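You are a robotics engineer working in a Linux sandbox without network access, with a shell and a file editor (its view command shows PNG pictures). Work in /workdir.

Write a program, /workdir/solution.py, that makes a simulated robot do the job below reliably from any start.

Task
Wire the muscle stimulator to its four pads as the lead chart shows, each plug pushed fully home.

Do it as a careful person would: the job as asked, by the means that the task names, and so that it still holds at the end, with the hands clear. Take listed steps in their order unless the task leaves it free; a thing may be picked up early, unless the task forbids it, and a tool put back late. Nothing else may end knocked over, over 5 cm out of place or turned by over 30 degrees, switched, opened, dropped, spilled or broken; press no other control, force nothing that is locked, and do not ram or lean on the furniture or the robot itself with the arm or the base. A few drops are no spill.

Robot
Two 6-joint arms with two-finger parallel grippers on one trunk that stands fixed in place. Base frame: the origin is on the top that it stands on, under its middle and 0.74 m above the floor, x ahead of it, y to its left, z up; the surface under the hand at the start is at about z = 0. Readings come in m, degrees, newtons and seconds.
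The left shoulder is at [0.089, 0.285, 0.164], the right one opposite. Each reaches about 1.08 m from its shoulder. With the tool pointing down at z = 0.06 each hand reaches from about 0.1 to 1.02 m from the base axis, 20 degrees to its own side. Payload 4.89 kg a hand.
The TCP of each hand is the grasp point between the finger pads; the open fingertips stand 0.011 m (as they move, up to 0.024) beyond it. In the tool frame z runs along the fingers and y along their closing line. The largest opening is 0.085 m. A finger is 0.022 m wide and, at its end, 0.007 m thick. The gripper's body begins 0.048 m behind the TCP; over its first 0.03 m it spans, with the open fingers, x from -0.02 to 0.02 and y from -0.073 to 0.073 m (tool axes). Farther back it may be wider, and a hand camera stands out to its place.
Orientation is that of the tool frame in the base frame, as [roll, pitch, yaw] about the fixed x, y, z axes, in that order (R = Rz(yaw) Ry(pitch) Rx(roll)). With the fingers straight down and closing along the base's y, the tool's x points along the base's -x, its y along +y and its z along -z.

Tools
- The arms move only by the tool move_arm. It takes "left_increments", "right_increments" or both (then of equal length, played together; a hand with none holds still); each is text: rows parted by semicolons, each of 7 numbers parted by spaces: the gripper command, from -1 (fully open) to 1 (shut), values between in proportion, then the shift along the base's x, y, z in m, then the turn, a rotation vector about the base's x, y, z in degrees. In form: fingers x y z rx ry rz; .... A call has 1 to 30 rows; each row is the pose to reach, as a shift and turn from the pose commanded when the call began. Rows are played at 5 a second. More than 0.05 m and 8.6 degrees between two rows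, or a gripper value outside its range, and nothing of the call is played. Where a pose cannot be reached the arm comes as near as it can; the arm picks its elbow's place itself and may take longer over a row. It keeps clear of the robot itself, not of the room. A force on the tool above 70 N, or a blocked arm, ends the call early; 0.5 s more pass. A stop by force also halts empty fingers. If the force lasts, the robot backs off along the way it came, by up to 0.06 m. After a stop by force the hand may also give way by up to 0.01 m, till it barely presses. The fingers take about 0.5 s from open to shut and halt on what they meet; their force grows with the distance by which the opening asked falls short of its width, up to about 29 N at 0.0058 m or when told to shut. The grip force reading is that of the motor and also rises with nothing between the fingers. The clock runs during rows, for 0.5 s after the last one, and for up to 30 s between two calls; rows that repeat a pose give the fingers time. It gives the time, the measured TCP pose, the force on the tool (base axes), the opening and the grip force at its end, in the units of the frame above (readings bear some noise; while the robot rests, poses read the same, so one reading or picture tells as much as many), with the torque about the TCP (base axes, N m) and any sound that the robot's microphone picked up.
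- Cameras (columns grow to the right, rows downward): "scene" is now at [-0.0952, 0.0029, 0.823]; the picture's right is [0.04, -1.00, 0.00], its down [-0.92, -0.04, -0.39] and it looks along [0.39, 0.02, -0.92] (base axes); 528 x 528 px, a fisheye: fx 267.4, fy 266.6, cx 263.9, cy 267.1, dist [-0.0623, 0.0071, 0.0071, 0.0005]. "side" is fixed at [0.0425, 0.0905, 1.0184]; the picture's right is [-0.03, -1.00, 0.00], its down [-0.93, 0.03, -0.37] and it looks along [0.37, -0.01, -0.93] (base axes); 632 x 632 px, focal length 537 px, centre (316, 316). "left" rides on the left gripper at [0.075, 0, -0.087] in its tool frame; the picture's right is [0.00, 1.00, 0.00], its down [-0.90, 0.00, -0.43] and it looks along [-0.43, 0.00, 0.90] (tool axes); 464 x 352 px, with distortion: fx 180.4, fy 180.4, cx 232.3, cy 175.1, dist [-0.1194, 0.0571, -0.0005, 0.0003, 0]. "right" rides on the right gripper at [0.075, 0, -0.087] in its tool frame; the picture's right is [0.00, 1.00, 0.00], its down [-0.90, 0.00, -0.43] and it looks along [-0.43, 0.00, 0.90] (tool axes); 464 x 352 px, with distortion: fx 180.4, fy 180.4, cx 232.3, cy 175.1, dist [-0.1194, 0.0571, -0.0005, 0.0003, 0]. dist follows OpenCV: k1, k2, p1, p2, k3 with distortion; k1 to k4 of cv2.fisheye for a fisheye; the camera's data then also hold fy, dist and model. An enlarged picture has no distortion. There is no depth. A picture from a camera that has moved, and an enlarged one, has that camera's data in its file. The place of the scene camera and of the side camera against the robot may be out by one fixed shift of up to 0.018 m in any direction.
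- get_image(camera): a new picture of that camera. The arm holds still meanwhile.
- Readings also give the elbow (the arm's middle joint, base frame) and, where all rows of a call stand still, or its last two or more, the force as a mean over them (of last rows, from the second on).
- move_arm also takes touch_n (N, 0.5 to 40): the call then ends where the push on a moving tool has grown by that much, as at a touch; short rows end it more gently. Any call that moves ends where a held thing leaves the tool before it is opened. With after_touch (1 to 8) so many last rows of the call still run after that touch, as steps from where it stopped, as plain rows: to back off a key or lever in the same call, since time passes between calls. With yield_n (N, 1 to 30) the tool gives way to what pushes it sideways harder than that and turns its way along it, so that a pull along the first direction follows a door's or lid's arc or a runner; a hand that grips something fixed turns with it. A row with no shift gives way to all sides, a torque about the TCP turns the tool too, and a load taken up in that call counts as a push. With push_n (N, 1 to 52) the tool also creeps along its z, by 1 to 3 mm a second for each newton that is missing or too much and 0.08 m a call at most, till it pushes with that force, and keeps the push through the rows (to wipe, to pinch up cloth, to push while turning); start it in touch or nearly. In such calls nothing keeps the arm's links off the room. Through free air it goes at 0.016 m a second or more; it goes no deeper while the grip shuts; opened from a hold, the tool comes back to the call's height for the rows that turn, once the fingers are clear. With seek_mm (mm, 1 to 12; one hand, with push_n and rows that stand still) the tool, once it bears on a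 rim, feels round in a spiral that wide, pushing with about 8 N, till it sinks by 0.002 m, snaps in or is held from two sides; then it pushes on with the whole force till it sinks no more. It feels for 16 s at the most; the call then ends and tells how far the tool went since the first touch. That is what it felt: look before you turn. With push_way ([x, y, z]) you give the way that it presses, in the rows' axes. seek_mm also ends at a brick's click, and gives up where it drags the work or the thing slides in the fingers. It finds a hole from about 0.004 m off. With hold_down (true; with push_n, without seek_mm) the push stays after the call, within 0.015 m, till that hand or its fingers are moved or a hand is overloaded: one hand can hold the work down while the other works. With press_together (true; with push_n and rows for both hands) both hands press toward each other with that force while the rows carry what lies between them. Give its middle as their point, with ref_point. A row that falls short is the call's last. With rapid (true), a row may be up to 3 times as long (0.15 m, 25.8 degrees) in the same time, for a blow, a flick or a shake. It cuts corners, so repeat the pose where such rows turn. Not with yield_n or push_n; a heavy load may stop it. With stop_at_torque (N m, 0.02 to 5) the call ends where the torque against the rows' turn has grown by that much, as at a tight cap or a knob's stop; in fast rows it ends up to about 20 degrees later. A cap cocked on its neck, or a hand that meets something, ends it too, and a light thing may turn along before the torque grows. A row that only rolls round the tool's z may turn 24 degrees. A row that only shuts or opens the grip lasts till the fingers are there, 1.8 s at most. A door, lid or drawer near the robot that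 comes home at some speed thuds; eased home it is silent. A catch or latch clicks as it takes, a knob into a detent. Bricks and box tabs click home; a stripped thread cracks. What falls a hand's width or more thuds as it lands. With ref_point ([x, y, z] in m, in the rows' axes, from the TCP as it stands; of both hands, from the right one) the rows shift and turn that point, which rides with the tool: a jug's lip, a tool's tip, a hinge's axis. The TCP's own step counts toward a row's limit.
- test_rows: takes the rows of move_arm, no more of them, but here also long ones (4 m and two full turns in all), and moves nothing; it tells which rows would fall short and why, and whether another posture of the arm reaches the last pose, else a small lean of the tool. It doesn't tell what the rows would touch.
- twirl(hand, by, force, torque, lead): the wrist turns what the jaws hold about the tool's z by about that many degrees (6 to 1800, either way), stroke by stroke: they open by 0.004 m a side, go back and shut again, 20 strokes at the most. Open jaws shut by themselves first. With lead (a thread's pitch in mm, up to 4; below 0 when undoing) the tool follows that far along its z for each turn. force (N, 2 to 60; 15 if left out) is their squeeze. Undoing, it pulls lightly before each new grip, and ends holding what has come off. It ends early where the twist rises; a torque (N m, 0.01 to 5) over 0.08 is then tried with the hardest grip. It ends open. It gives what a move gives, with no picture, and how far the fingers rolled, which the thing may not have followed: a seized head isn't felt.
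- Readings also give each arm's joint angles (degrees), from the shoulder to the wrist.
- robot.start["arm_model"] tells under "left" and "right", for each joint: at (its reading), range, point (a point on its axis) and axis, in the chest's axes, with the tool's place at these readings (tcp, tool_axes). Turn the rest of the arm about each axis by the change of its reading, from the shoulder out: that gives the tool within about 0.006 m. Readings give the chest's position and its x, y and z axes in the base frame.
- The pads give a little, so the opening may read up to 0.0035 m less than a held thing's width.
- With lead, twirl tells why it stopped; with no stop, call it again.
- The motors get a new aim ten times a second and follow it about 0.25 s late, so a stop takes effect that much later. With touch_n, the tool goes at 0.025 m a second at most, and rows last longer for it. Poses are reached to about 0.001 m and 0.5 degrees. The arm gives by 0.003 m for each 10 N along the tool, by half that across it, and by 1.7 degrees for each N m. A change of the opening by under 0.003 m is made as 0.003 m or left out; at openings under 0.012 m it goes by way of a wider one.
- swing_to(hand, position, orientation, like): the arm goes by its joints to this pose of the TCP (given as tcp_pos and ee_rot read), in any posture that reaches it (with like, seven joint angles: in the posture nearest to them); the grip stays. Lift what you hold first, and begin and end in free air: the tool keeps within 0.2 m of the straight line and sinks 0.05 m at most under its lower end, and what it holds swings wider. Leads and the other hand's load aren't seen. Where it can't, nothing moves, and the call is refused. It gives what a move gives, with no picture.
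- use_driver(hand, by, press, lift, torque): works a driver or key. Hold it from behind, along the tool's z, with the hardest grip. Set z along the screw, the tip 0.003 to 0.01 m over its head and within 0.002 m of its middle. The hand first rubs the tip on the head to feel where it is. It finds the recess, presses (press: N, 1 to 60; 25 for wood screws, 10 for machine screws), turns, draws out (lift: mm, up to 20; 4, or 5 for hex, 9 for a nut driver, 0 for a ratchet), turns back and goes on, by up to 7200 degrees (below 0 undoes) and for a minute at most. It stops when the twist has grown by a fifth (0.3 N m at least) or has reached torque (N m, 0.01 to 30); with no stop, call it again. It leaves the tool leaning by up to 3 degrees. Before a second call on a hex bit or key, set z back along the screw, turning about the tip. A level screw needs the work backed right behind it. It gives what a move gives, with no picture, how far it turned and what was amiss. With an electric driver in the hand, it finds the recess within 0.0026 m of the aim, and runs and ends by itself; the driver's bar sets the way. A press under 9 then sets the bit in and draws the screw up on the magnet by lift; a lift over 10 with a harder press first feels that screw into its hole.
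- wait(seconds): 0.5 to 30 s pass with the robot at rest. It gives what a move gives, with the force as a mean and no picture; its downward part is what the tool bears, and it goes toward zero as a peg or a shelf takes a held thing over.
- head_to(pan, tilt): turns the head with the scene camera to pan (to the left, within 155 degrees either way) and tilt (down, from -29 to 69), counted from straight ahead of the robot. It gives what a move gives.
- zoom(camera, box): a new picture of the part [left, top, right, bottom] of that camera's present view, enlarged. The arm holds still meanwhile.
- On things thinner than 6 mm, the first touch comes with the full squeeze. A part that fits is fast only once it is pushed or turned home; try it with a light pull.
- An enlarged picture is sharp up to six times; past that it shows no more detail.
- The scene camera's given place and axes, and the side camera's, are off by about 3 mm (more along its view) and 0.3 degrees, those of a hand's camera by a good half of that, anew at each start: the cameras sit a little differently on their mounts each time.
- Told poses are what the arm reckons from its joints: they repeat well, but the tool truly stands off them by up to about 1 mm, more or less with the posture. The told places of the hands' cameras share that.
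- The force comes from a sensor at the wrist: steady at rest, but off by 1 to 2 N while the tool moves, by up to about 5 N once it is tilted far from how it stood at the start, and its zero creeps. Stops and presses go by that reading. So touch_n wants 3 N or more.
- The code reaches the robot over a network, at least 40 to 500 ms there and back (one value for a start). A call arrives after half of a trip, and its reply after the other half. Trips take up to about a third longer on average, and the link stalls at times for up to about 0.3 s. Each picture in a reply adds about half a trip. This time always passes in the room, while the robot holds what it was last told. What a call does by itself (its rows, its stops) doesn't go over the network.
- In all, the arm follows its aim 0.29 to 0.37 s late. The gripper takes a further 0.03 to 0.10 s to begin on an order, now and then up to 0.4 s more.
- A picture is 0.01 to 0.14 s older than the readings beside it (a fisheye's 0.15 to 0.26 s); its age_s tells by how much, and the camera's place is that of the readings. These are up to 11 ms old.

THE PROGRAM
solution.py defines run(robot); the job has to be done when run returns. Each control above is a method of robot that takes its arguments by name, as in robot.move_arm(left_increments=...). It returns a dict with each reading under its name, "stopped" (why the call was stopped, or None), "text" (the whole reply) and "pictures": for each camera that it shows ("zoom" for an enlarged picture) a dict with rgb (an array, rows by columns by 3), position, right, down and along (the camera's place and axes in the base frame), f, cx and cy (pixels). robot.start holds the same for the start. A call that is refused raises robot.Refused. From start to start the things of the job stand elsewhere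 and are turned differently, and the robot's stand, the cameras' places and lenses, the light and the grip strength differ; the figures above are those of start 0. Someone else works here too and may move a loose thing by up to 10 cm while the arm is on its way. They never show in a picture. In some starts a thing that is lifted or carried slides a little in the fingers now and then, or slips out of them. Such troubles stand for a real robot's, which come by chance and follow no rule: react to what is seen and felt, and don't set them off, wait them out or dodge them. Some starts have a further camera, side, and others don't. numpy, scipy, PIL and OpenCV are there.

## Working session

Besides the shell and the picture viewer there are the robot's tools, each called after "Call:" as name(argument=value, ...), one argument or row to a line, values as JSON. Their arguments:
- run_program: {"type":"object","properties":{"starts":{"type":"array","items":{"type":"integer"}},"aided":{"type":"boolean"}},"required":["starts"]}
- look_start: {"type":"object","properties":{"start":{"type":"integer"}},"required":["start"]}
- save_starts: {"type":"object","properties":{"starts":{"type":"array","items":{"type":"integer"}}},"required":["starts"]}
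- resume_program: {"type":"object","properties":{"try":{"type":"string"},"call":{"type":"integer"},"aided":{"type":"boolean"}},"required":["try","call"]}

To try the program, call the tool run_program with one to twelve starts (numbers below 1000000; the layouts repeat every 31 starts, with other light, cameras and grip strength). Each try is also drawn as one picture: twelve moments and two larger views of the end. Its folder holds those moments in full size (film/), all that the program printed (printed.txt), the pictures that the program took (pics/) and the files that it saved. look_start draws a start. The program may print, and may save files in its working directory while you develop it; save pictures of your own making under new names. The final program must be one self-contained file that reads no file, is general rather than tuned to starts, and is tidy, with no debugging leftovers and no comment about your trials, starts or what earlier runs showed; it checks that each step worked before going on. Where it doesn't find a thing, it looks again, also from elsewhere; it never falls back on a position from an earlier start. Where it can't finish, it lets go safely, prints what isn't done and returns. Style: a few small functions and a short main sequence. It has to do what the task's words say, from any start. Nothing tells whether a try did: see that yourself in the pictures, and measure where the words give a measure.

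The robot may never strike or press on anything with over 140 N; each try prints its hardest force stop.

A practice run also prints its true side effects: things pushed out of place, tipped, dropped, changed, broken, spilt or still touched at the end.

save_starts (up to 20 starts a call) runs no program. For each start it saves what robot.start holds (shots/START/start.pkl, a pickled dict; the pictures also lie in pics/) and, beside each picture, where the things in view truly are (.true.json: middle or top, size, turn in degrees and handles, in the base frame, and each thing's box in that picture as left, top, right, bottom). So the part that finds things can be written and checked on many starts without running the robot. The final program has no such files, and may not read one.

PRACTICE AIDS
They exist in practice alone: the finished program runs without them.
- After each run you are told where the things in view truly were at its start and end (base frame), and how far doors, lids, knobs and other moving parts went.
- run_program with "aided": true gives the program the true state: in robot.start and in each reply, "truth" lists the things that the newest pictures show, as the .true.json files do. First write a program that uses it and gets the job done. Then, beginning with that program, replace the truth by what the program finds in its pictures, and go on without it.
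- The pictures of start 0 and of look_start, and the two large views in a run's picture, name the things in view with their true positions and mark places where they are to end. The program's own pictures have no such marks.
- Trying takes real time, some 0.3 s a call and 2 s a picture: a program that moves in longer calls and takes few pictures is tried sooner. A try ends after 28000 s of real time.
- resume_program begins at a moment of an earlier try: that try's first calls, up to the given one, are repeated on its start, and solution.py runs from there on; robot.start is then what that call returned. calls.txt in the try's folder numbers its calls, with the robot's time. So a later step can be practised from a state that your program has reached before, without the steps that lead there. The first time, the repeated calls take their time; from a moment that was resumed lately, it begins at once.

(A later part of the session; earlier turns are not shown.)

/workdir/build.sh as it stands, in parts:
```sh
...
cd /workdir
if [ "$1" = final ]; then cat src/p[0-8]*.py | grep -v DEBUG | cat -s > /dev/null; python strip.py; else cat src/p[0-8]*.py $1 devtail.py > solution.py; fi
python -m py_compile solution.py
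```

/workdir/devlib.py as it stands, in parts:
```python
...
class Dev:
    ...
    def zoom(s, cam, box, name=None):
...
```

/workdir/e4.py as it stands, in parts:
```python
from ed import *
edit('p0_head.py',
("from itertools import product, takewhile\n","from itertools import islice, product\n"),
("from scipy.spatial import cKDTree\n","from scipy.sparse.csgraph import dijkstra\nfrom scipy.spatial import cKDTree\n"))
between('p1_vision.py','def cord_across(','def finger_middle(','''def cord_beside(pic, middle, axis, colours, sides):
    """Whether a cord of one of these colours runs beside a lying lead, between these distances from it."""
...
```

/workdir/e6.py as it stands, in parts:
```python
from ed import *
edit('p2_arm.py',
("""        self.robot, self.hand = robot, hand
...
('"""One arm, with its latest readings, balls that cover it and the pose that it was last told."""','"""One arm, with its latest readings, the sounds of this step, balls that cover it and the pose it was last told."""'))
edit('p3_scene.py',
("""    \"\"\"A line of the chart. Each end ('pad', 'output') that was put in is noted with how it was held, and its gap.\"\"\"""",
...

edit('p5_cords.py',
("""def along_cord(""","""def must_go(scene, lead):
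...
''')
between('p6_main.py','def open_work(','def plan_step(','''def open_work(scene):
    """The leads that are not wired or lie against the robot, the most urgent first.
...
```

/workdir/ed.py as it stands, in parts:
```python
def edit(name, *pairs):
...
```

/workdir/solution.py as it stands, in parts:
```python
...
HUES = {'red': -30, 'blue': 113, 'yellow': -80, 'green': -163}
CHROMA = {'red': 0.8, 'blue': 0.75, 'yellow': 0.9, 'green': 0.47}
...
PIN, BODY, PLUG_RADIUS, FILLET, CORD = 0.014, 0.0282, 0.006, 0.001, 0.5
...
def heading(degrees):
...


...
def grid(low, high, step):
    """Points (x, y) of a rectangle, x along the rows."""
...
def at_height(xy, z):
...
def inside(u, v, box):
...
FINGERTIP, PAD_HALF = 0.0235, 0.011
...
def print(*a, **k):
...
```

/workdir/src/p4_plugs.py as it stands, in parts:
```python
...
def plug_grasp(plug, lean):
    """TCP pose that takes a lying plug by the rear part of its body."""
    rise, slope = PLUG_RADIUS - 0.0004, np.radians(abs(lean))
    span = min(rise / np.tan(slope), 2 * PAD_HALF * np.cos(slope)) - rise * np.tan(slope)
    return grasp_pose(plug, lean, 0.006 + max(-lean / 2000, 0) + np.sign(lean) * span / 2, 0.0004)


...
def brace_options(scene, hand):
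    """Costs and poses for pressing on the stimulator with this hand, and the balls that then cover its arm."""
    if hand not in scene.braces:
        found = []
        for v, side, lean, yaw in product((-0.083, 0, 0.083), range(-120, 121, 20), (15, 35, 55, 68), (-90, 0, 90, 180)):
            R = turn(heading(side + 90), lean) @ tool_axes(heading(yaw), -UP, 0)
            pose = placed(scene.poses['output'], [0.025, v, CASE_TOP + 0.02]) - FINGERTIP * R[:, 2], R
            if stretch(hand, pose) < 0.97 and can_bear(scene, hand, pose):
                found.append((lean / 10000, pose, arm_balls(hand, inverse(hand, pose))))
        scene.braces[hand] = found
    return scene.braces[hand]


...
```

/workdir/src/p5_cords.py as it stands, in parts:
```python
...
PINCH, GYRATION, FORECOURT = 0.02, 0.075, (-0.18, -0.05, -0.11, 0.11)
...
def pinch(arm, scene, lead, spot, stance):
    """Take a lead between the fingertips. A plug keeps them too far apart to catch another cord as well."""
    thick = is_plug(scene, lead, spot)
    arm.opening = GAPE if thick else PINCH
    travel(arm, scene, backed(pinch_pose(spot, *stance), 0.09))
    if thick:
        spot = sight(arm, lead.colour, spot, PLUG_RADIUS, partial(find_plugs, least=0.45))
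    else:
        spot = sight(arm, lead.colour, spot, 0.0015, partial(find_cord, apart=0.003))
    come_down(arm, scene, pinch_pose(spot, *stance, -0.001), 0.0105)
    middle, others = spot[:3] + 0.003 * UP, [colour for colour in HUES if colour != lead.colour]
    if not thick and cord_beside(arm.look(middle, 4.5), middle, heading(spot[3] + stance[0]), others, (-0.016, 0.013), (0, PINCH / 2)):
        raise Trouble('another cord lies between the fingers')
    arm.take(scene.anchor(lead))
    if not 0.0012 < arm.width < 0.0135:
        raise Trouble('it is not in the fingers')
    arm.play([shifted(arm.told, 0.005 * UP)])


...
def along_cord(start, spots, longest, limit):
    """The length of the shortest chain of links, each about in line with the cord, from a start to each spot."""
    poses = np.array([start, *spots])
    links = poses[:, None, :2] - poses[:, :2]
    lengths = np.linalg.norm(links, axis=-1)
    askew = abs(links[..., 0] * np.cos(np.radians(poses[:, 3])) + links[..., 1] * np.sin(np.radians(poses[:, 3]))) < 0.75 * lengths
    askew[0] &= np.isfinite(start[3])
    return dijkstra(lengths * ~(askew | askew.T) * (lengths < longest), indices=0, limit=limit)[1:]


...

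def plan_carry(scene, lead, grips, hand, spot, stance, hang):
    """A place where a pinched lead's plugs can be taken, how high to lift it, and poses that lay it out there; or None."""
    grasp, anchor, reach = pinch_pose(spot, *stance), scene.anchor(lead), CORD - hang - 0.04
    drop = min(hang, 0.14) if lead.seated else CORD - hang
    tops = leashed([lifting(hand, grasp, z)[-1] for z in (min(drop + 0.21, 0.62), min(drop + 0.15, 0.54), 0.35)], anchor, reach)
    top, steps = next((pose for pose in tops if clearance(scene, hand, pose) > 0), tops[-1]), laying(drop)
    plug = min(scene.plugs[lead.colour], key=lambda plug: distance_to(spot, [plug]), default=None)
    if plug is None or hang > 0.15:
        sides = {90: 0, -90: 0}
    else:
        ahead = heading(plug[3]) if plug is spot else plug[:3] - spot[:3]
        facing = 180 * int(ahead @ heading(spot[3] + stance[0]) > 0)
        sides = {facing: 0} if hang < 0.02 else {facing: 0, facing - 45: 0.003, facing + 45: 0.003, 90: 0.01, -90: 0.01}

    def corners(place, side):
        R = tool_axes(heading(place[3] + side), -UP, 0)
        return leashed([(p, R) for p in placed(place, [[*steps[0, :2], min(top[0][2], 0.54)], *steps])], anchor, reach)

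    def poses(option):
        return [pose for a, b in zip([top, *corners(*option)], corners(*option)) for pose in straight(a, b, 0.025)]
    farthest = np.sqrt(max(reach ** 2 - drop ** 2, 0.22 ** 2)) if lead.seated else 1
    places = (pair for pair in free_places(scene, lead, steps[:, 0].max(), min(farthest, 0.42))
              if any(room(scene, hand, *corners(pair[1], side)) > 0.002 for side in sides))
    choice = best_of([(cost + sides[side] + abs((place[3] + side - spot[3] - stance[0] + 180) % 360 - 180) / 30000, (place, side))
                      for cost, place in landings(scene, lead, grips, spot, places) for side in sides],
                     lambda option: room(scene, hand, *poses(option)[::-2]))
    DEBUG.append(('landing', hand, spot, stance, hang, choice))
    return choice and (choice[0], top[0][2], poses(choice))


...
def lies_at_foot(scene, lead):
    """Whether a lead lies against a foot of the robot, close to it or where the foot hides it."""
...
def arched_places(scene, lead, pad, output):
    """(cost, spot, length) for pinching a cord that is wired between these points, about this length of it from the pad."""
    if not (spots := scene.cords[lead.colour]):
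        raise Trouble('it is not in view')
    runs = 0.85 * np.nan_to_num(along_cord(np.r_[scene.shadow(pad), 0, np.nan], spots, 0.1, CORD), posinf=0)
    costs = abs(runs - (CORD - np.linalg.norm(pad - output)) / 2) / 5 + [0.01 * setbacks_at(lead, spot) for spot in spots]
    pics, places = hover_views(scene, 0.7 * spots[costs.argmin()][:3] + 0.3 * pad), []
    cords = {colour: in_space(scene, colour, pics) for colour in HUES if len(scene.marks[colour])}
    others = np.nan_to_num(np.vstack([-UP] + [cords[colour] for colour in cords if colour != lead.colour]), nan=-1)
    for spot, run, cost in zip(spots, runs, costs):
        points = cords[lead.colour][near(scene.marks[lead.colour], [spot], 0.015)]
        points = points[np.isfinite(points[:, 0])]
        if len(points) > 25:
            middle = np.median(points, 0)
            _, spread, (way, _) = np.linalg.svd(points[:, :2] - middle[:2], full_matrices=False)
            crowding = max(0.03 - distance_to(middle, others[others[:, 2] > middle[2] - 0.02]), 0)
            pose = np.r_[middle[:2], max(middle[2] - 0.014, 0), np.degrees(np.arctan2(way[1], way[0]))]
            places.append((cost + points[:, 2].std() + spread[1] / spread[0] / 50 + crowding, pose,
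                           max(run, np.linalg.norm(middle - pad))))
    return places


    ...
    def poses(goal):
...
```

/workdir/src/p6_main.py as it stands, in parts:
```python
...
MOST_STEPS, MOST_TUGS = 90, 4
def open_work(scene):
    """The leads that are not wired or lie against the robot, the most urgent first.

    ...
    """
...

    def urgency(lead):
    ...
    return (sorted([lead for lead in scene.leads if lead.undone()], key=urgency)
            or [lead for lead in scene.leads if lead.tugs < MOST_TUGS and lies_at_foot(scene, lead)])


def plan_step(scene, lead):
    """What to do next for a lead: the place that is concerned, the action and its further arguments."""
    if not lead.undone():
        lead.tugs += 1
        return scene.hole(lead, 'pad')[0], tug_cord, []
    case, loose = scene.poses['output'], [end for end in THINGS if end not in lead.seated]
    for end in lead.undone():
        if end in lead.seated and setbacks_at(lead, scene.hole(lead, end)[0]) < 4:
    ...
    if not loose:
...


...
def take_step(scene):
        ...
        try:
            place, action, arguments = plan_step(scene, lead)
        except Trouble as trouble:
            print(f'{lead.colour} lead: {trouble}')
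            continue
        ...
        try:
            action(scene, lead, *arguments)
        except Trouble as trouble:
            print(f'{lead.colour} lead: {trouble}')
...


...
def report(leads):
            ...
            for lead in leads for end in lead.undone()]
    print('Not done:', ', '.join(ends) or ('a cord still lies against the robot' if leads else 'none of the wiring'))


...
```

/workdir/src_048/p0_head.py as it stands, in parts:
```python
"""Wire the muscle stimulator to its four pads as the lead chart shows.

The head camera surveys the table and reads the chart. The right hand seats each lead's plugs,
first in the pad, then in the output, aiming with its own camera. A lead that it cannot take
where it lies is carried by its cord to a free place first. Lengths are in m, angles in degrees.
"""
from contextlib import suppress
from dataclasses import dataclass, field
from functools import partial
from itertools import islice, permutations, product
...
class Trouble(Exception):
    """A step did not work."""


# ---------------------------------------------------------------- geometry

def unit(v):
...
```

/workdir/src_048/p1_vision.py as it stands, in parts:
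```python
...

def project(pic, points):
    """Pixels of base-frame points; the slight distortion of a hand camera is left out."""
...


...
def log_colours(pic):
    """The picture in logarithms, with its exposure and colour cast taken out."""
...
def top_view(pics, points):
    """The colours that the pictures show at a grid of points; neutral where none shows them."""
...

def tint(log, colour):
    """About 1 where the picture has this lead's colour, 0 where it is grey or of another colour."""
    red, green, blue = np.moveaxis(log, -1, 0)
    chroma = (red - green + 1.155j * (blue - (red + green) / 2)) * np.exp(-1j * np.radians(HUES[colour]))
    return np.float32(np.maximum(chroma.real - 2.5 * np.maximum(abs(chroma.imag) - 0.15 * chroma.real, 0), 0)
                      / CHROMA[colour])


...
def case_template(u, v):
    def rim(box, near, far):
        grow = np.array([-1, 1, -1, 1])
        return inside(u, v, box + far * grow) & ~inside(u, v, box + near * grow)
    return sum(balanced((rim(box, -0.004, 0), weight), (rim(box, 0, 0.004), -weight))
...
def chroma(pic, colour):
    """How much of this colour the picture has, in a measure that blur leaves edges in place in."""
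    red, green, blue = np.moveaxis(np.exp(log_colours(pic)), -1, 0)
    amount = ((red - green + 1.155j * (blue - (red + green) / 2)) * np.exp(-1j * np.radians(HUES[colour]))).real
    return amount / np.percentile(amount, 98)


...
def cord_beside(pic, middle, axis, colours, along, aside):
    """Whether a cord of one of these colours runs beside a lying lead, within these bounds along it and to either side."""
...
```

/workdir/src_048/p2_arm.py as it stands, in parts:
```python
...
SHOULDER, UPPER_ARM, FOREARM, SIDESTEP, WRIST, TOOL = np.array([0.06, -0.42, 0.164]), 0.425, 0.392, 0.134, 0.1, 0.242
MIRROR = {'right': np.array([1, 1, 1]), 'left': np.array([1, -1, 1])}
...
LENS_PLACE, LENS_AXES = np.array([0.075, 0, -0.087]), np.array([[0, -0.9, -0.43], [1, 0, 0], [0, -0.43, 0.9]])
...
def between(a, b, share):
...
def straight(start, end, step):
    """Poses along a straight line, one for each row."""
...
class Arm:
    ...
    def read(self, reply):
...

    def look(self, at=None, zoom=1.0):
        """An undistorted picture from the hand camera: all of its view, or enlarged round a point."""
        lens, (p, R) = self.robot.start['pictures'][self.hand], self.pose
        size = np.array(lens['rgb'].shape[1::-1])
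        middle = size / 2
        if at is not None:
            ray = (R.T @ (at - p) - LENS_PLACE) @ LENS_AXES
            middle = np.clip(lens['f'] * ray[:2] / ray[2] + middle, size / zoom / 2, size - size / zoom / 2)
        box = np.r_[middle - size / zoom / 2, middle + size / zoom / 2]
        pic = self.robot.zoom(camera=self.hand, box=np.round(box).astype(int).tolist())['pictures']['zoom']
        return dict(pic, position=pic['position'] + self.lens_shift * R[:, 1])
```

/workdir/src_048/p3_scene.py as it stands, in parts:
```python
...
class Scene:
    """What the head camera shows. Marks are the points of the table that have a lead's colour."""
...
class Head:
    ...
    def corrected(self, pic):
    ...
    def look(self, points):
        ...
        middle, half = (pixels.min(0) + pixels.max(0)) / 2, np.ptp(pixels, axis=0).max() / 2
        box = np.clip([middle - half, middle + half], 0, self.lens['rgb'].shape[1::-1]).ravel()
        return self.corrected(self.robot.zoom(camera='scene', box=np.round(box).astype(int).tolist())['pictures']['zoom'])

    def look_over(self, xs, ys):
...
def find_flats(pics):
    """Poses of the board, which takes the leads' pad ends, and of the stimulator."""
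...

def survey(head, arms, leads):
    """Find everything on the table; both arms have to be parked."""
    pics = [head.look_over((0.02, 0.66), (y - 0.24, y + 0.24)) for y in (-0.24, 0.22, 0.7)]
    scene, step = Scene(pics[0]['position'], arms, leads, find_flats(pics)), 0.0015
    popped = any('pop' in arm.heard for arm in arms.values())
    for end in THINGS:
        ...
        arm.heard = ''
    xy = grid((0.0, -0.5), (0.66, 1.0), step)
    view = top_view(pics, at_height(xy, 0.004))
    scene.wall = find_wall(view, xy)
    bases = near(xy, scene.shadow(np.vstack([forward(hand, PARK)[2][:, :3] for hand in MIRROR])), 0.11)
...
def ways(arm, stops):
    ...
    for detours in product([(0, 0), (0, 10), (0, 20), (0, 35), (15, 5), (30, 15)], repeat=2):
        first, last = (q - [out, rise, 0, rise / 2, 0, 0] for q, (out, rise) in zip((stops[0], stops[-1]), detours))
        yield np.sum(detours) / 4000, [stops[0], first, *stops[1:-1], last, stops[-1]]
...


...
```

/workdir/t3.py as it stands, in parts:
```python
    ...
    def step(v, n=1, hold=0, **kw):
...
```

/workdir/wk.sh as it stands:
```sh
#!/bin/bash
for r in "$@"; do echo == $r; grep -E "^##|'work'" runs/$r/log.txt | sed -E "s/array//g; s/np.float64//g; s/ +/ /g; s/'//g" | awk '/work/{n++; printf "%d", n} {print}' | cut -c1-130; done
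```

```bash
cd /workdir; cat > q.py <<'EOF'
from ed import *
between('p0_head.py','"""Wire','from contextlib','''"""Wire the muscle stimulator to its four pads as the lead chart shows.

The head camera reads the chart, and surveys the table again before each step. A step seats one plug: first
a lead's pad end, then its output end, while the other hand holds the stimulator down. Each hand aims with its
own camera, and a plug counts as home once it is heard to snap in. Other steps make room: they carry a lead to
a free place, free one that lies under the stimulator, slide the stimulator back a little, or draw a wired cord
off the robot. Lengths are in m, angles in degrees.
"""
''')
edit('p0_head.py',('''    """A step did not work."""
''','''    """A step did not work."""


FAILURES = Trouble, ValueError, cv2.error  # A picture that shows too little can also make a fit fail.
'''))
edit('p1_vision.py',('''def project(pic, points):''','''def enlarged(robot, camera, box):
    try:
        return robot.zoom(camera=camera, box=np.round(box).astype(int).ravel().tolist())['pictures']['zoom']
    except robot.Refused as refusal:
        raise Trouble(f'the {camera} camera does not show that place: {refusal}') from refusal


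def project(pic, points):'''))
edit('p2_arm.py',('''        box = np.r_[middle - size / zoom / 2, middle + size / zoom / 2]
        pic = self.robot.zoom(camera=self.hand, box=np.round(box).astype(int).tolist())['pictures']['zoom']
''','''        pic = enlarged(self.robot, self.hand, [middle - size / zoom / 2, middle + size / zoom / 2])
'''),('''    def look(self, at=None, zoom=1.0):
        """An undistorted picture from the hand camera: all of its view, or enlarged round a point."""
''','''    def look(self, at, zoom):
        """An undistorted picture from the hand camera, enlarged round a point."""
'''),('''        middle = size / 2
        if at is not None:
            ray = (R.T @ (at - p) - LENS_PLACE) @ LENS_AXES
            middle = np.clip(lens['f'] * ray[:2] / ray[2] + middle, size / zoom / 2, size - size / zoom / 2)
''','''        ray = (R.T @ (at - p) - LENS_PLACE) @ LENS_AXES
        middle = np.clip(lens['f'] * ray[:2] / ray[2] + size / 2, size / zoom / 2, size - size / zoom / 2)
'''))
edit('p3_scene.py',('''        box = np.clip([middle - half, middle + half], 0, self.lens['rgb'].shape[1::-1]).ravel()
        return self.corrected(self.robot.zoom(camera='scene', box=np.round(box).astype(int).tolist())['pictures']['zoom'])
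''','''        box = np.clip([middle - half, middle + half], 0, self.lens['rgb'].shape[1::-1])
        return self.corrected(enlarged(self.robot, 'scene', box))
'''))
edit('p5_cords.py',('''def plan_carry(''','''def skirting(hand, corners):
    """Poses from corner to corner that go round the arm's own shoulder, close to which it cannot follow them."""
    line = [corners[0]]
    for p, R in (pose for a, b in zip(corners, corners[1:]) for pose in straight(a, b, 0.025)):
        out = (p - SHOULDER * MIRROR[hand]) * [1, 1, 0]
        line += straight(line[-1], (p + max(0.19 - np.linalg.norm(out), 0) * unit(out), R), 0.03)
    return line[1:]


def plan_carry('''),('''        return [pose for a, b in zip([top, *corners(*option)], corners(*option)) for pose in straight(a, b, 0.025)]
''','''        return skirting(hand, [top, *corners(*option)])
'''))
edit('p6_main.py',('''            or [lead for lead in scene.leads if lead.tugs < MOST_TUGS and lies_at_foot(scene, lead)])''',
'''            or sorted([lead for lead in scene.leads if lies_at_foot(scene, lead)], key=lambda lead: lead.tugs))'''),
('''        lead.tugs += 1
        return''','''        lead.tugs += 1
        if lead.tugs > MOST_TUGS:
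            raise Trouble('its cord stays by the robot')
        return'''),
('''            place, action, arguments = plan_step(scene, lead)
        except Trouble as''','''            place, action, arguments = plan_step(scene, lead)
        except FAILURES as'''),
('''            action(scene, lead, *arguments)
        except Trouble as''','''            action(scene, lead, *arguments)
        except FAILURES as'''),
('''                return
        except Trouble as''','''                return
        except FAILURES as'''),
("'a cord still lies against the robot'","'laying the cords clear of the robot'"))
EOF
python q.py; grep -n "\.look()" src/*.py; grep -n "\.look(" src/*.py | grep -v head | cut -c1-150
cat > strip.py <<'EOF'
import glob,re
s=''.join(open(f).read() for f in sorted(glob.glob('src/p[0-8]*.py')))
s='\n'.join(l for l in s.split('\n') if 'DEBUG' not in l)
s=re.sub(r'\n{4,}','\n\n\n',s).rstrip()+'\n'
open('solution.py','w').write(s)
EOF
cat > lint.py <<'EOF'
import ast,sys,re,collections
s=open('solution.py').read(); t=ast.parse(s)
loads=collections.Counter()
for n in ast.walk(t):
    if isinstance(n,ast.Name) and isinstance(n.ctx,ast.Load): loads[n.id]+=1
    if isinstance(n,ast.Attribute) and isinstance(n.ctx,ast.Load): loads[n.attr]+=1
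for n in t.body:
    names=[]
    if isinstance(n,(ast.FunctionDef,ast.ClassDef)):
        names=[n.name]
        if isinstance(n,ast.ClassDef):
            names+=[m.name for m in n.body if isinstance(m,ast.FunctionDef)]+[m.target.id for m in n.body if isinstance(m,ast.AnnAssign)]
    elif isinstance(n,ast.Assign): names=[x.id for x in ast.walk(n) if isinstance(x,ast.Name) and isinstance(x.ctx,ast.Store)]
    elif isinstance(n,(ast.Import,ast.ImportFrom)): names=[a.asname or a.name for a in n.names]
    for x in names:
        if not loads[x] and not x.startswith('__'): print('unused global',x)
import builtins
glob={x.id for n in t.body if isinstance(n,ast.Assign) for x in ast.walk(n) if isinstance(x,ast.Name) and isinstance(x.ctx,ast.Store)}|{n.name for n in t.body if isinstance(n,(ast.FunctionDef,ast.ClassDef))}|{a.asname or a.name for n in t.body if isinstance(n,(ast.Import,ast.ImportFrom)) for a in n.names}|set(dir(builtins))
fs=[f for n in t.body for f in ([n] if isinstance(n,ast.FunctionDef) else [m for m in n.body if isinstance(m,ast.FunctionDef)] if isinstance(n,ast.ClassDef) else [])]
for f in fs:
    st={x.id for x in ast.walk(f) if isinstance(x,ast.Name) and isinstance(x.ctx,ast.Store)}|{x.arg for x in ast.walk(f) if isinstance(x,ast.arg)}|{x.name for x in ast.walk(f) if isinstance(x,(ast.FunctionDef,ast.ExceptHandler)) and x is not f and x.name}
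    ld={x.id for x in ast.walk(f) if isinstance(x,ast.Name) and isinstance(x.ctx,ast.Load)}
    for x in st-ld-{'_','self'}: print('unused local',f.name,x)
    for x in ld-st-glob: print('UNDEFINED',f.name,x)
    for x in st&glob: print('shadows',f.name,x)
    if f.end_lineno-f.lineno>26: print('long',f.name,f.end_lineno-f.lineno+1)
print(len(s.split('\n')),'lines',len(fs),'functions')
for i,l in enumerate(s.split('\n')):
    if len(l)>int(sys.argv[1]): print(i+1,len(l),l.strip()[:60])
EOF
./build.sh final; python lint.py 130
```

```text
src/p3_scene.py:146:        return self.look([[x, y, 0] for x in np.linspace(*xs, 3) for y in np.linspace(*ys, 3)])
src/p4_plugs.py:114:    view = top_view([arm.look(spot[:3] + z * UP, 2.2)], at_height(xy, spot[2] + z))
src/p4_plugs.py:140:    pic = arm.look(middle, 4.5)
src/p4_plugs.py:159:    pic = arm.look(in_base(arm.pose, hold)[0] + 0.003 * arm.pose[1] @ hold[1], 4.5)
src/p4_plugs.py:292:        if locate(scene, end, arm.look(placed(scene.poses[end], 0.04 * UP), 1.25)):
src/p4_plugs.py:308:    scene.poses[end] = fit_flat(arm.look(middle, 2 if end == 'pad' else 1.5), end, scene.poses[end])
src/p4_plugs.py:365:    pic, step = arm.look(hole + 0.008 * UP, 4), 0.0002
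src/p5_cords.py:274:        locate(scene, 'output', arm.look(placed(scene.poses['output'], 0.04 * UP), 1.25))
src/p5_cords.py:324:        pics.append(arm.look(at_height(place[:2], 0.04), 1.3))
src/p6_main.py:71:        arm.lens_shift -= finger_middle(arm.look(arm.pose[0], 3), arm.pose, arm.width, 0.007)
shadows unit v
shadows at_height z
shadows inside u
shadows inside v
shadows project r
shadows tint chroma
shadows plug_template u
shadows plug_template v
shadows cord_template u
shadows cord_template v
shadows board_template u
shadows board_template v
shadows board_template r
shadows case_template near
shadows case_template u
shadows case_template v
shadows find_flat z
shadows chart_sheet side
shadows read_pads u
shadows read_pads v
long fit_edges 29
shadows frame_edges z
shadows plug_axes side
shadows plug_edges side
shadows seat_gap side
shadows plug_before side
shadows cord_beside u
shadows cord_beside v
shadows finger_middle y
shadows finger_middle z
shadows forward x
shadows forward z
shadows forward side
shadows inverse x
shadows inverse z
shadows inverse v
shadows inverse side
shadows cover z
shadows footprint z
shadows look_over x
shadows look_over y
shadows survey y
long survey 31
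shadows look_at_chart y
shadows read_wiring y
shadows ways rise
shadows tool_axes z
shadows tool_axes side
shadows plug_grasp rise
shadows grasp_room x
shadows grasp_room y
shadows grasp_room z
shadows sight z
shadows viewpoints z
shadows brace_options v
shadows brace_options side
shadows fouls_case u
shadows fouls_case v
shadows carry z
shadows cord_in_gap v
shadows shed_cords side
shadows duck_under side
shadows tip_pose side
shadows plan_carry z
shadows plan_carry side
shadows arched_places run
shadows plan_draw z
2126 lines 195 functions
1630 135 if not thick and cord_beside(arm.look(middle, 4.5), middle, 
1662 131 askew = abs(links[..., 0] * np.cos(np.radians(poses[:, 3])) 
```

```bash
cd /workdir; cat > q.py <<'EOF'
from ed import *
edit('p1_vision.py',('''    chroma = (red - green + 1.155j * (blue - (red + green) / 2)) * np.exp(-1j * np.radians(HUES[colour]))
    return np.float32(np.maximum(chroma.real - 2.5 * np.maximum(abs(chroma.imag) - 0.15 * chroma.real, 0), 0)
                      / CHROMA[colour])
''','''XXX'''),
('''def tint(log, colour):
    """About 1 where the picture has this lead's colour, 0 where it is grey or of another colour."""
    red, green, blue = np.moveaxis(log, -1, 0)
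XXX''','''def hue_plane(image, colour):
    """Each pixel's colour as a complex number: 0 for grey, and real for this lead's hue."""
    red, green, blue = np.moveaxis(image, -1, 0)
    return (red - green + 1.155j * (blue - (red + green) / 2)) * np.exp(-1j * np.radians(HUES[colour]))


def tint(log, colour):
    """About 1 where the picture has this lead's colour, 0 where it is grey or of another colour."""
    hue = hue_plane(log, colour)
    return np.float32(np.maximum(hue.real - 2.5 * np.maximum(abs(hue.imag) - 0.15 * hue.real, 0), 0) / CHROMA[colour])
'''),
('''    red, green, blue = np.moveaxis(np.exp(log_colours(pic)), -1, 0)
    amount = ((red - green + 1.155j * (blue - (red + green) / 2)) * np.exp(-1j * np.radians(HUES[colour]))).real
''','''    amount = hue_plane(np.exp(log_colours(pic)), colour).real
'''),
('def rim(box, near, far):','def rim(box, inner, outer):'),
('inside(u, v, box + far * grow) & ~inside(u, v, box + near * grow)','inside(u, v, box + outer * grow) & ~inside(u, v, box + inner * grow)'))
edit('p3_scene.py',('(q - [out, rise, 0, rise / 2, 0, 0] for q, (out, rise) in','(q - [out, up, 0, up / 2, 0, 0] for q, (out, up) in'),
('''    xy = grid((0.0, -0.5), (0.66, 1.0), step)
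    view = top_view(pics, at_height(xy, 0.004))
''','''    map_table(scene, head, pics)
    return scene
@@@'''),
('''    scene, step = Scene(pics[0]['position'], arms, leads, find_flats(pics)), 0.0015
''','''    scene = Scene(pics[0]['position'], arms, leads, find_flats(pics))
'''))
s=open('src/p3_scene.py').read()
i=s.index('@@@'); j=s.index('    return scene\n',i)
body=s[i+3:j]
s=s[:i]+s[j+len('    return scene\n'):]
s=s.replace('def survey(','''def map_table(scene, head, pics):
    """Find the leads, and what else stands on the table, in the head camera's pictures."""
    step = 0.0015
    xy = grid((0.0, -0.5), (0.66, 1.0), step)
    view = top_view(pics, at_height(xy, 0.004))
'''+body+'\n\ndef survey(')
open('src/p3_scene.py','w').write(s)
edit('p4_plugs.py',('''    rise, slope = PLUG_RADIUS - 0.0004, np.radians(abs(lean))
    span = min(rise / np.tan(slope), 2 * PAD_HALF * np.cos(slope)) - rise * np.tan(slope)''',
'''    height, slope = PLUG_RADIUS - 0.0004, np.radians(abs(lean))
    span = min(height / np.tan(slope), 2 * PAD_HALF * np.cos(slope)) - height * np.tan(slope)'''))
edit('p5_cords.py',('''    if not thick and cord_beside(arm.look(middle, 4.5), middle, heading(spot[3] + stance[0]), others, (-0.016, 0.013), (0, PINCH / 2)):''',
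'''    if not thick and cord_beside(arm.look(middle, 4.5), middle, heading(spot[3] + stance[0]), others,
                                 (-0.016, 0.013), (0, PINCH / 2)):'''),
('''    lengths = np.linalg.norm(links, axis=-1)
    askew = abs(links[..., 0] * np.cos(np.radians(poses[:, 3])) + links[..., 1] * np.sin(np.radians(poses[:, 3]))) < 0.75 * lengths
''','''    lengths, yaws = np.linalg.norm(links, axis=-1), np.radians(poses[:, 3])
    askew = abs(links[..., 0] * np.cos(yaws) + links[..., 1] * np.sin(yaws)) < 0.75 * lengths
'''),
('for spot, run, cost in zip(spots, runs, costs):','for spot, length, cost in zip(spots, runs, costs):'),
('max(run, np.linalg.norm(middle - pad))','max(length, np.linalg.norm(middle - pad))'))
EOF
python q.py; ./build.sh final; python lint.py 130 | grep -vE "shadows \w+ (u|v|x|y|z|r|side)$"; grep -n "def map_table" -A42 solution.py; ./build.sh; cp -r src src_052
```

```text
unused global run
long fit_edges 29
2136 lines 197 functions
901:def map_table(scene, head, pics):
902-    """Find the leads, and what else stands on the table, in the head camera's pictures."""
903-    step = 0.0015
904-    xy = grid((0.0, -0.5), (0.66, 1.0), step)
905-    view = top_view(pics, at_height(xy, 0.004))
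906-    scene.wall = find_wall(view, xy)
907-    bases = near(xy, scene.shadow(np.vstack([forward(hand, PARK)[2][:, :3] for hand in MIRROR])), 0.11)
908-    post = near(xy, scene.shadow(POST_BALLS[[0, 1, 2, -1], :3]), 0.07)
909-    label = near(xy, scene.shadow(footprint(scene.poses['output'], LABEL, CASE_TOP)), 0.008)
910-    things = near(xy, np.vstack([scene.cover(end) for end in THINGS]), 0.025)
911-    masks = {colour: lead_mask(view, colour, step) * ~label for colour in HUES}
912-    masks['blue'] *= ~near(xy, scene.shadow(np.vstack([forward(hand, PARK)[2][3:, :3] for hand in MIRROR])), 0.085)
913-    coloured = cv2.dilate(np.uint8(sum(masks.values()) > 0.5), disc(0.022, step)) > 0
914-    chart = head.behind_chart(xy)
915-    clutter = chart | find_clutter(view, step, bases | post | things | coloured | (xy[..., 1] > scene.wall - 0.03))
916-    scene.clutter = xy[::4, ::4][clutter[::4, ::4]]
917-    scene.first = head.first = head.first or scene
918-    scene.clutter = np.unique(np.vstack([scene.clutter, scene.first.clutter]), axis=0)
919-    topless = scene.shadow(at_height(scene.clutter, 0.2))[:, 0] > xy[..., 0].max()  # Its top is not surveyed.
920-    scene.tall = scene.clutter[topless & ~near(scene.clutter, xy[::4, ::4][chart[::4, ::4]], 0.08)]
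921-    find_leads(scene, {colour: mask * ~clutter * (xy[..., 1] < scene.wall + 0.01) for colour, mask in masks.items()},
922-               xy, step)
923-    scene.map_obstacles()
924-
925-
926-def survey(head, arms, leads):
927-    """Find everything on the table; both arms have to be parked."""
928-    pics = [head.look_over((0.02, 0.66), (y - 0.24, y + 0.24)) for y in (-0.24, 0.22, 0.7)]
929-    scene = Scene(pics[0]['position'], arms, leads, find_flats(pics))
930-    popped = any('pop' in arm.heard for arm in arms.values())
931-    for end in THINGS:
932-        if doubtful := [lead for lead in leads if end in lead.seated and (popped or end in lead.undone())]:
933-            check_seats(head, scene, end, doubtful)
934-    for arm in arms.values():
935-        arm.heard = ''
936-    map_table(scene, head, pics)
937-    return scene
938-
939-
940-def look_at_chart(head):
941-    """An enlarged picture of the lead chart."""
942-    for y in (0.15, -0.1, 0.4, -0.35):
943-        wide = head.look_over((0.45, 0.9), (y - 0.28, y + 0.28))
```

Call:
run_program(
  starts=[175,67,138,47,81,68],
  aided=true,
)

```text
start 175: the program ran to its end; ended at 1186 s after 536 calls; force stops 0; side effects: none; picture: runs/052_start175/film.png
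truly, at the start (base frame, m): red lead middle [0.214, 0.085, 0.006]; red plug middle [0.081, 0.15, 0.006], turned -108.0 degrees; red plug middle [0.067, 0.106, 0.006], turned -108.0 degrees; blue lead middle [0.287, -0.014, 0.002]; blue plug middle [0.138, -0.02, 0.006], turned -79.0 degrees; blue plug middle [0.147, -0.065, 0.006], turned -79.0 degrees; yellow lead middle [0.218, 0.663, 0.002]; yellow plug middle [0.088, 0.613, 0.006], turned -76.0 degrees; yellow plug middle [0.099, 0.568, 0.006], turned -76.0 degrees; green lead middle [0.42, 0.653, 0.002]; green plug middle [0.271, 0.664, 0.006], turned -86.0 degrees; green plug middle [0.275, 0.619, 0.006], turned -86.0 degrees; muscle stimulator middle [0.286, 0.446, 0.037], turned -83.0 degrees; lead chart middle [0.473, 0.238, 0.089], turned -78.0 degrees; clear tube middle [0.295, -0.175, 0.064], turned 180.0 degrees; clear tube middle [0.295, -0.235, 0.064], turned 180.0 degrees
truly, at the end (base frame, m): red lead middle [0.253, 0.37, 0.065]; red plug middle [0.216, 0.255, 0.04], turned 86.0 degrees; red plug middle [0.266, 0.518, 0.036], turned 85.0 degrees; blue lead middle [0.258, 0.314, 0.032]; blue plug middle [0.262, 0.473, 0.036], turned 85.0 degrees; blue plug middle [0.289, 0.164, 0.04], turned -79.0 degrees; yellow lead middle [0.274, 0.268, 0.05]; yellow plug middle [0.215, 0.165, 0.04], turned 147.0 degrees; yellow plug middle [0.259, 0.43, 0.036], turned 85.0 degrees; green lead middle [0.229, 0.377, 0.038]; green plug middle [0.255, 0.386, 0.036], turned 87.0 degrees; green plug middle [0.29, 0.254, 0.04], turned 0.0 degrees
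red lead: something lies in the way of the fingers
red lead: something lies in the way of the fingers
blue lead: something lies in the way of the fingers
green lead: a cord lies across its plug

start 67: the program ran to its end; ended at 1177 s after 528 calls; force stops 0; side effects: none; picture: runs/052_start67/film.png
truly, at the start (base frame, m): red lead middle [0.409, -0.076, 0.002]; red plug middle [0.283, 0.004, 0.006], turned -113.0 degrees; red plug middle [0.264, -0.038, 0.006], turned -113.0 degrees; blue lead middle [0.305, -0.141, 0.002]; blue plug middle [0.172, -0.099, 0.006], turned -115.0 degrees; blue plug middle [0.153, -0.141, 0.006], turned -115.0 degrees; yellow lead middle [0.306, 0.641, 0.002]; yellow plug middle [0.164, 0.686, 0.006], turned -99.0 degrees; yellow plug middle [0.157, 0.641, 0.006], turned -99.0 degrees; green lead middle [0.474, 0.59, 0.002]; green plug middle [0.325, 0.58, 0.006], turned -78.0 degrees; green plug middle [0.335, 0.536, 0.006], turned -78.0 degrees; lead chart middle [0.499, 0.282, 0.089], turned -108.0 degrees; pad board middle [0.236, 0.157, 0.014], turned -85.0 degrees; muscle stimulator middle [0.317, 0.397, 0.037], turned -88.0 degrees; clear tube middle [0.345, -0.225, 0.064], turned 180.0 degrees
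truly, at the end (base frame, m): red lead middle [0.181, 0.331, 0.034]; red plug middle [0.292, 0.461, 0.036], turned 92.0 degrees; red plug middle [0.196, 0.199, 0.04], turned -54.0 degrees; blue lead middle [0.318, 0.247, 0.056]; blue plug middle [0.277, 0.115, 0.04], turned 175.0 degrees; blue plug middle [0.293, 0.417, 0.036], turned 92.0 degrees; yellow lead middle [0.209, 0.237, 0.041]; yellow plug middle [0.203, 0.109, 0.04], turned 84.0 degrees; yellow plug middle [0.295, 0.373, 0.036], turned -88.0 degrees; green lead middle [0.263, 0.201, 0.031]; green plug middle [0.296, 0.329, 0.036], turned 92.0 degrees; green plug middle [0.269, 0.205, 0.04], turned -17.0 degrees

start 138: the program ran to its end; ended at 1299 s after 602 calls; force stops 1, the hardest at 70 N; side effects: none; picture: runs/052_start138/film.png
truly, at the start (base frame, m): red lead middle [0.239, 0.173, 0.013]; red plug middle [0.121, 0.124, 0.006], turned -58.0 degrees; red plug middle [0.146, 0.085, 0.006], turned -58.0 degrees; blue lead middle [0.401, -0.006, 0.002]; blue plug middle [0.253, -0.025, 0.006], turned -74.0 degrees; blue plug middle [0.266, -0.069, 0.006], turned -74.0 degrees; yellow lead middle [0.278, 0.602, 0.002]; yellow plug middle [0.151, 0.68, 0.006], turned -113.0 degrees; yellow plug middle [0.133, 0.637, 0.006], turned -113.0 degrees; green lead middle [0.289, 0.464, 0.002]; green plug middle [0.185, 0.571, 0.006], turned -127.0 degrees; green plug middle [0.158, 0.535, 0.006], turned -127.0 degrees; muscle stimulator middle [0.332, 0.441, 0.038], turned -88.0 degrees; lead chart middle [0.487, 0.278, 0.089], turned -83.0 degrees; clear tube middle [0.345, -0.175, 0.064], turned 180.0 degrees; leaflet middle [0.881, 0.02, 0.133], turned 90.0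 degrees
truly, at the end (base frame, m): red lead middle [0.264, 0.378, 0.038]; red plug middle [0.315, 0.552, 0.037], turned -111.0 degrees; red plug middle [0.233, 0.238, 0.04], turned 75.0 degrees; blue lead middle [0.291, 0.331, 0.046]; blue plug middle [0.312, 0.152, 0.04], turned -94.0 degrees; blue plug middle [0.304, 0.509, 0.038], turned 77.0 degrees; yellow lead middle [0.272, 0.315, 0.048]; yellow plug middle [0.293, 0.467, 0.038], turned -104.0 degrees; yellow plug middle [0.238, 0.148, 0.04], turned 62.0 degrees; green lead middle [0.283, 0.474, 0.011]; green plug middle [0.174, 0.551, 0.01], turned -130.0 degrees; green plug middle [0.195, 0.519, 0.006], turned 8.0 degrees
green lead: it does not come up freely
green lead: it does not come up freely
green lead: it does not come up freely
green lead: it does not come up freely
green lead: something lies in the way of the fingers
green lead: it does not come up freely
green lead: something lies in the way of the fingers
green lead: it does not come up freely
green lead: there is no room to move it
no lead can be worked on
green lead: it does not come up freely

start 47: the program ran to its end; ended at 1105 s after 540 calls; force stops 0; side effects: none; picture: runs/052_start47/film.png
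truly, at the start (base frame, m): red lead middle [0.299, 0.023, 0.002]; red plug middle [0.147, 0.016, 0.006], turned -60.0 degrees; red plug middle [0.17, -0.024, 0.006], turned -60.0 degrees; blue lead middle [0.346, -0.136, 0.002]; blue plug middle [0.209, -0.106, 0.006], turned -109.0 degrees; blue plug middle [0.194, -0.15, 0.006], turned -109.0 degrees; yellow lead middle [0.285, 0.633, 0.002]; yellow plug middle [0.147, 0.576, 0.006], turned -59.0 degrees; yellow plug middle [0.171, 0.537, 0.006], turned -59.0 degrees; green lead middle [0.292, 0.54, 0.002]; green plug middle [0.154, 0.484, 0.006], turned -59.0 degrees; green plug middle [0.177, 0.445, 0.006], turned -59.0 degrees; pad board middle [0.305, 0.16, 0.014], turned -90.0 degrees; lead chart middle [0.505, 0.253, 0.089], turned -102.0 degrees; clear tube middle [0.345, -0.225, 0.064], turned 180.0 degrees; yellow ball middle [0.265, -0.225, 0.017], turned 180.0 degrees
truly, at the end (base frame, m): red lead middle [0.28, 0.36, 0.067]; red plug middle [0.28, 0.462, 0.036], turned 82.0 degrees; red plug middle [0.267, 0.205, 0.04], turned 113.0 degrees; blue lead middle [0.289, 0.271, 0.072]; blue plug middle [0.342, 0.115, 0.04], turned 115.0 degrees; blue plug middle [0.273, 0.418, 0.036], turned -98.0 degrees; yellow lead middle [0.308, 0.278, 0.088]; yellow plug middle [0.268, 0.115, 0.04], turned 86.0 degrees; yellow plug middle [0.267, 0.375, 0.036], turned -98.0 degrees; green lead middle [0.237, 0.193, 0.034]; green plug middle [0.26, 0.332, 0.036], turned 81.0 degrees; green plug middle [0.341, 0.205, 0.04], turned -67.0 degrees
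blue lead: a cord lies across its plug

start 81: the program ran to its end; ended at 973 s after 478 calls; force stops 0; side effects: none; picture: runs/052_start81/film.png
truly, at the start (base frame, m): red lead middle [0.379, -0.029, 0.002]; red plug middle [0.232, -0.051, 0.006], turned -73.0 degrees; red plug middle [0.245, -0.095, 0.006], turned -73.0 degrees; blue lead middle [0.229, -0.163, 0.002]; blue plug middle [0.084, -0.127, 0.006], turned -95.0 degrees; blue plug middle [0.081, -0.173, 0.006], turned -95.0 degrees; yellow lead middle [0.464, 0.561, 0.002]; yellow plug middle [0.326, 0.62, 0.006], turned -104.0 degrees; yellow plug middle [0.315, 0.575, 0.006], turned -104.0 degrees; green lead middle [0.354, 0.493, 0.002]; green plug middle [0.225, 0.499, 0.006], turned -111.0 degrees; green plug middle [0.208, 0.457, 0.006], turned -111.0 degrees; lead chart middle [0.546, 0.176, 0.089], turned -101.0 degrees; muscle stimulator middle [0.306, 0.354, 0.037], turned -90.0 degrees; pad board middle [0.23, 0.103, 0.014], turned -99.0 degrees
truly, at the end (base frame, m): red lead middle [0.258, 0.277, 0.049]; red plug middle [0.2, 0.153, 0.04], turned -61.0 degrees; red plug middle [0.288, 0.422, 0.036], turned -96.0 degrees; blue lead middle [0.257, 0.223, 0.045]; blue plug middle [0.283, 0.379, 0.036], turned -96.0 degrees; yellow lead middle [0.176, 0.205, 0.037]; yellow plug middle [0.186, 0.064, 0.04], turned 62.0 degrees; yellow plug middle [0.278, 0.335, 0.036], turned -96.0 degrees; green lead middle [0.22, 0.136, 0.038]; green plug middle [0.273, 0.141, 0.04], turned 120.0 degrees; green plug middle [0.273, 0.291, 0.036], turned 84.0 degrees
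red lead: another cord lies between the fingers

start 68: the program ran to its end; ended at 1332 s after 592 calls; force stops 0; side effects: none; picture: runs/052_start68/film.png
truly, at the start (base frame, m): red lead middle [0.207, 0.025, 0.002]; red plug middle [0.103, 0.129, 0.006], turned -122.0 degrees; red plug middle [0.072, 0.095, 0.006], turned -129.0 degrees; blue lead middle [0.305, -0.044, 0.003]; blue plug middle [0.16, 0.007, 0.006], turned -99.0 degrees; blue plug middle [0.159, -0.041, 0.006], turned -107.0 degrees; yellow lead middle [0.459, 0.841, 0.002]; yellow plug middle [0.309, 0.837, 0.006], turned -80.0 degrees; yellow plug middle [0.318, 0.792, 0.006], turned -80.0 degrees; green lead middle [0.326, 0.636, 0.002]; green plug middle [0.187, 0.659, 0.006], turned -106.0 degrees; green plug middle [0.175, 0.616, 0.006], turned -106.0 degrees; clear tube middle [0.295, -0.125, 0.064], turned 180.0 degrees; lead chart middle [0.491, 0.314, 0.089], turned -83.0 degrees; clear tube middle [0.295, -0.185, 0.064], turned 180.0 degrees; muscle stimulator middle [0.293, 0.491, 0.037], turned -93.0 degrees
truly, at the end (base frame, m): red lead middle [0.298, 0.441, 0.075]; red plug middle [0.234, 0.291, 0.04], turned -50.0 degrees; red plug middle [0.3, 0.57, 0.036], turned -104.0 degrees; blue lead middle [0.285, 0.368, 0.062]; blue plug middle [0.292, 0.19, 0.04], turned 160.0 degrees; blue plug middle [0.287, 0.528, 0.036], turned -107.0 degrees; yellow lead middle [0.279, 0.325, 0.068]; yellow plug middle [0.275, 0.485, 0.036], turned -107.0 degrees; yellow plug middle [0.22, 0.202, 0.04], turned 98.0 degrees; green lead middle [0.231, 0.313, 0.053]; green plug middle [0.307, 0.279, 0.04], turned 12.0 degrees; green plug middle [0.262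, 0.443, 0.036], turned 74.0 degrees
red lead: the left arm did not get there: None
```

```bash
cd /workdir; ./wk.sh 052_start138; cat sv.py | head -40
```

```text
== 052_start138
1 (work, red, [pad, output], slide_back, ([0.332, 0.438, 0. , 3. ]), ((0.024999999999999998),))
2 (work, red, [pad, output], move_lead, ([ 0.159, 0.16 , 0. , 90. ]), )
3 (work, green, [pad, output], move_lead, ([ 0.228 , 0.5335, 0. , 140. ]), )
## green lead: it does not come up freely
4 (work, green, [pad, output], slide_back, ([ 0.346, 0.444, 0. , -12. ]), ((0.015),))
5 (work, green, [pad, output], move_lead, ([ 0.198 , 0.4975, 0. , 140. ]), )
## green lead: it does not come up freely
6 (work, green, [pad, output], move_lead, ([ 0.2415, 0.4885, 0. , 170. ]), )
## green lead: it does not come up freely
7 (work, green, [pad, output], move_lead, ([ 0.2535, 0.5185, 0. , 140. ]), )
## green lead: it does not come up freely
8 (work, yellow, [pad, output], move_lead, ([ 0.192 , 0.6565, 0. , 150. ]), )
9 (work, red, [pad, output], move_lead, ([ 0.204, 0.274, 0.008, 150. ]), )
10 (work, red, [pad, output], plug_in, ([ 0.189, 0.064, 0. , 180. ]), (pad, right, 42))
11 (work, red, [output], move_lead, ([ 0.1785, 0.1165, 0. , 230. ]), )
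12 (work, red, [output], plug_in, ([ 0.162, -0.137, 0. , 230. ]), (output, left, -20))
13 (work, blue, [pad, output], plug_in, ([ 0.255 , -0.0275, 0. , 200. ]), (pad, right, 42))
14 (work, blue, [output], move_lead, ([ 0.279, -0.08 , 0. , 240. ]), )
15 (work, blue, [output], plug_in, ([ 0.174 , -0.0695, 0. , 210. ]), (output, left, 7))
16 (work, yellow, [pad, output], plug_in, ([ 0.171, 0.04 , 0. , 230. ]), (pad, left, 48))
17 (work, yellow, [output], plug_in, ([ 0.225, 0.004, 0. , 230. ]), (output, left, -20))
18 (work, green, [pad, output], move_lead, ([ 0.216, 0.46 , 0. , 160. ]), )
## green lead: something lies in the way of the fingers
19 (work, green, [pad, output], move_lead, ([ 0.198, 0.55 , 0. , 150. ]), )
## green lead: it does not come up freely
20 (work, green, [pad, output], move_lead, ([0.2205, 0.46 , 0. , 0. ]), )
## green lead: something lies in the way of the fingers
21 (work, green, [pad, output], move_lead, ([ 0.1935, 0.556 , 0. , 290. ]), )
## green lead: it does not come up freely
## green lead: there is no room to move it
22## no lead can be worked on
23 (work, green, [pad, output], move_lead, ([ 0.237, 0.529, 0. , 160. ]), )
## green lead: it does not come up freely
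24 (work, green, [pad, output], move_lead, ([0.216 , 0.4615, 0. , 0. ]), )
# sv.py run item... : top views of the surveys before these work items
from tv1 import *
import re
def state(run,k):
    L=open(f'runs/{run}/log.txt').read().split('\n'); W=[i for i,l in enumerate(L) if "'work'" in l]+[len(L)-1]; i=W[k-1]
    Zs=[(j,int(re.search(r' z(\d+)',L[j]).group(1))) for j in range(i) if 'look<look_over<survey' in L[j]][-3:]
    if "'state'" in L[i-1] or i==len(L)-1 and any("'state'" in l for l in L):
        return scene_of(run,Zs[0][1],eval(L[i-1].strip())[1] if "'state'" in L[i-1] else {c:['pad','output'] for c in HUES})
    seated={}; end=None; fl=0
    for l in L[Zs[0][0]:i]:
        if "('flat'" in l:
            y=eval(re.search(r'array\((\[.*\])\)',l).group(1)); end=y
        m=re.search(r"'seat', '(\w+)', ([-\d.]+)",l)
        if m and float(m.group(2))>0.4: seated.setdefault(m.group(1),[]).append(end)
    sc,pics=scene_of(run,Zs[0][1])
    seated={c:['pad' if abs(y[1]-sc.poses['pad'][1])<0.05 else 'output' for y in v] for c,v in seated.items()}
    return scene_of(run,Zs[0][1],seated)
if __name__=='__main__':
    ims=[]; run=sys.argv[1]
    for a in sys.argv[2:]:
        if ':' in a: run,a=a.split(':')
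        sc,pics=state(run,int(a)); im=draw(sc,pics)[20:,70:680].copy(); cv2.putText(im,f'{run} {a}',(3,14),0,0.5,(255,255,0),1); ims.append(im)
    show(ims,2 if len(ims)<7 else 3)
```

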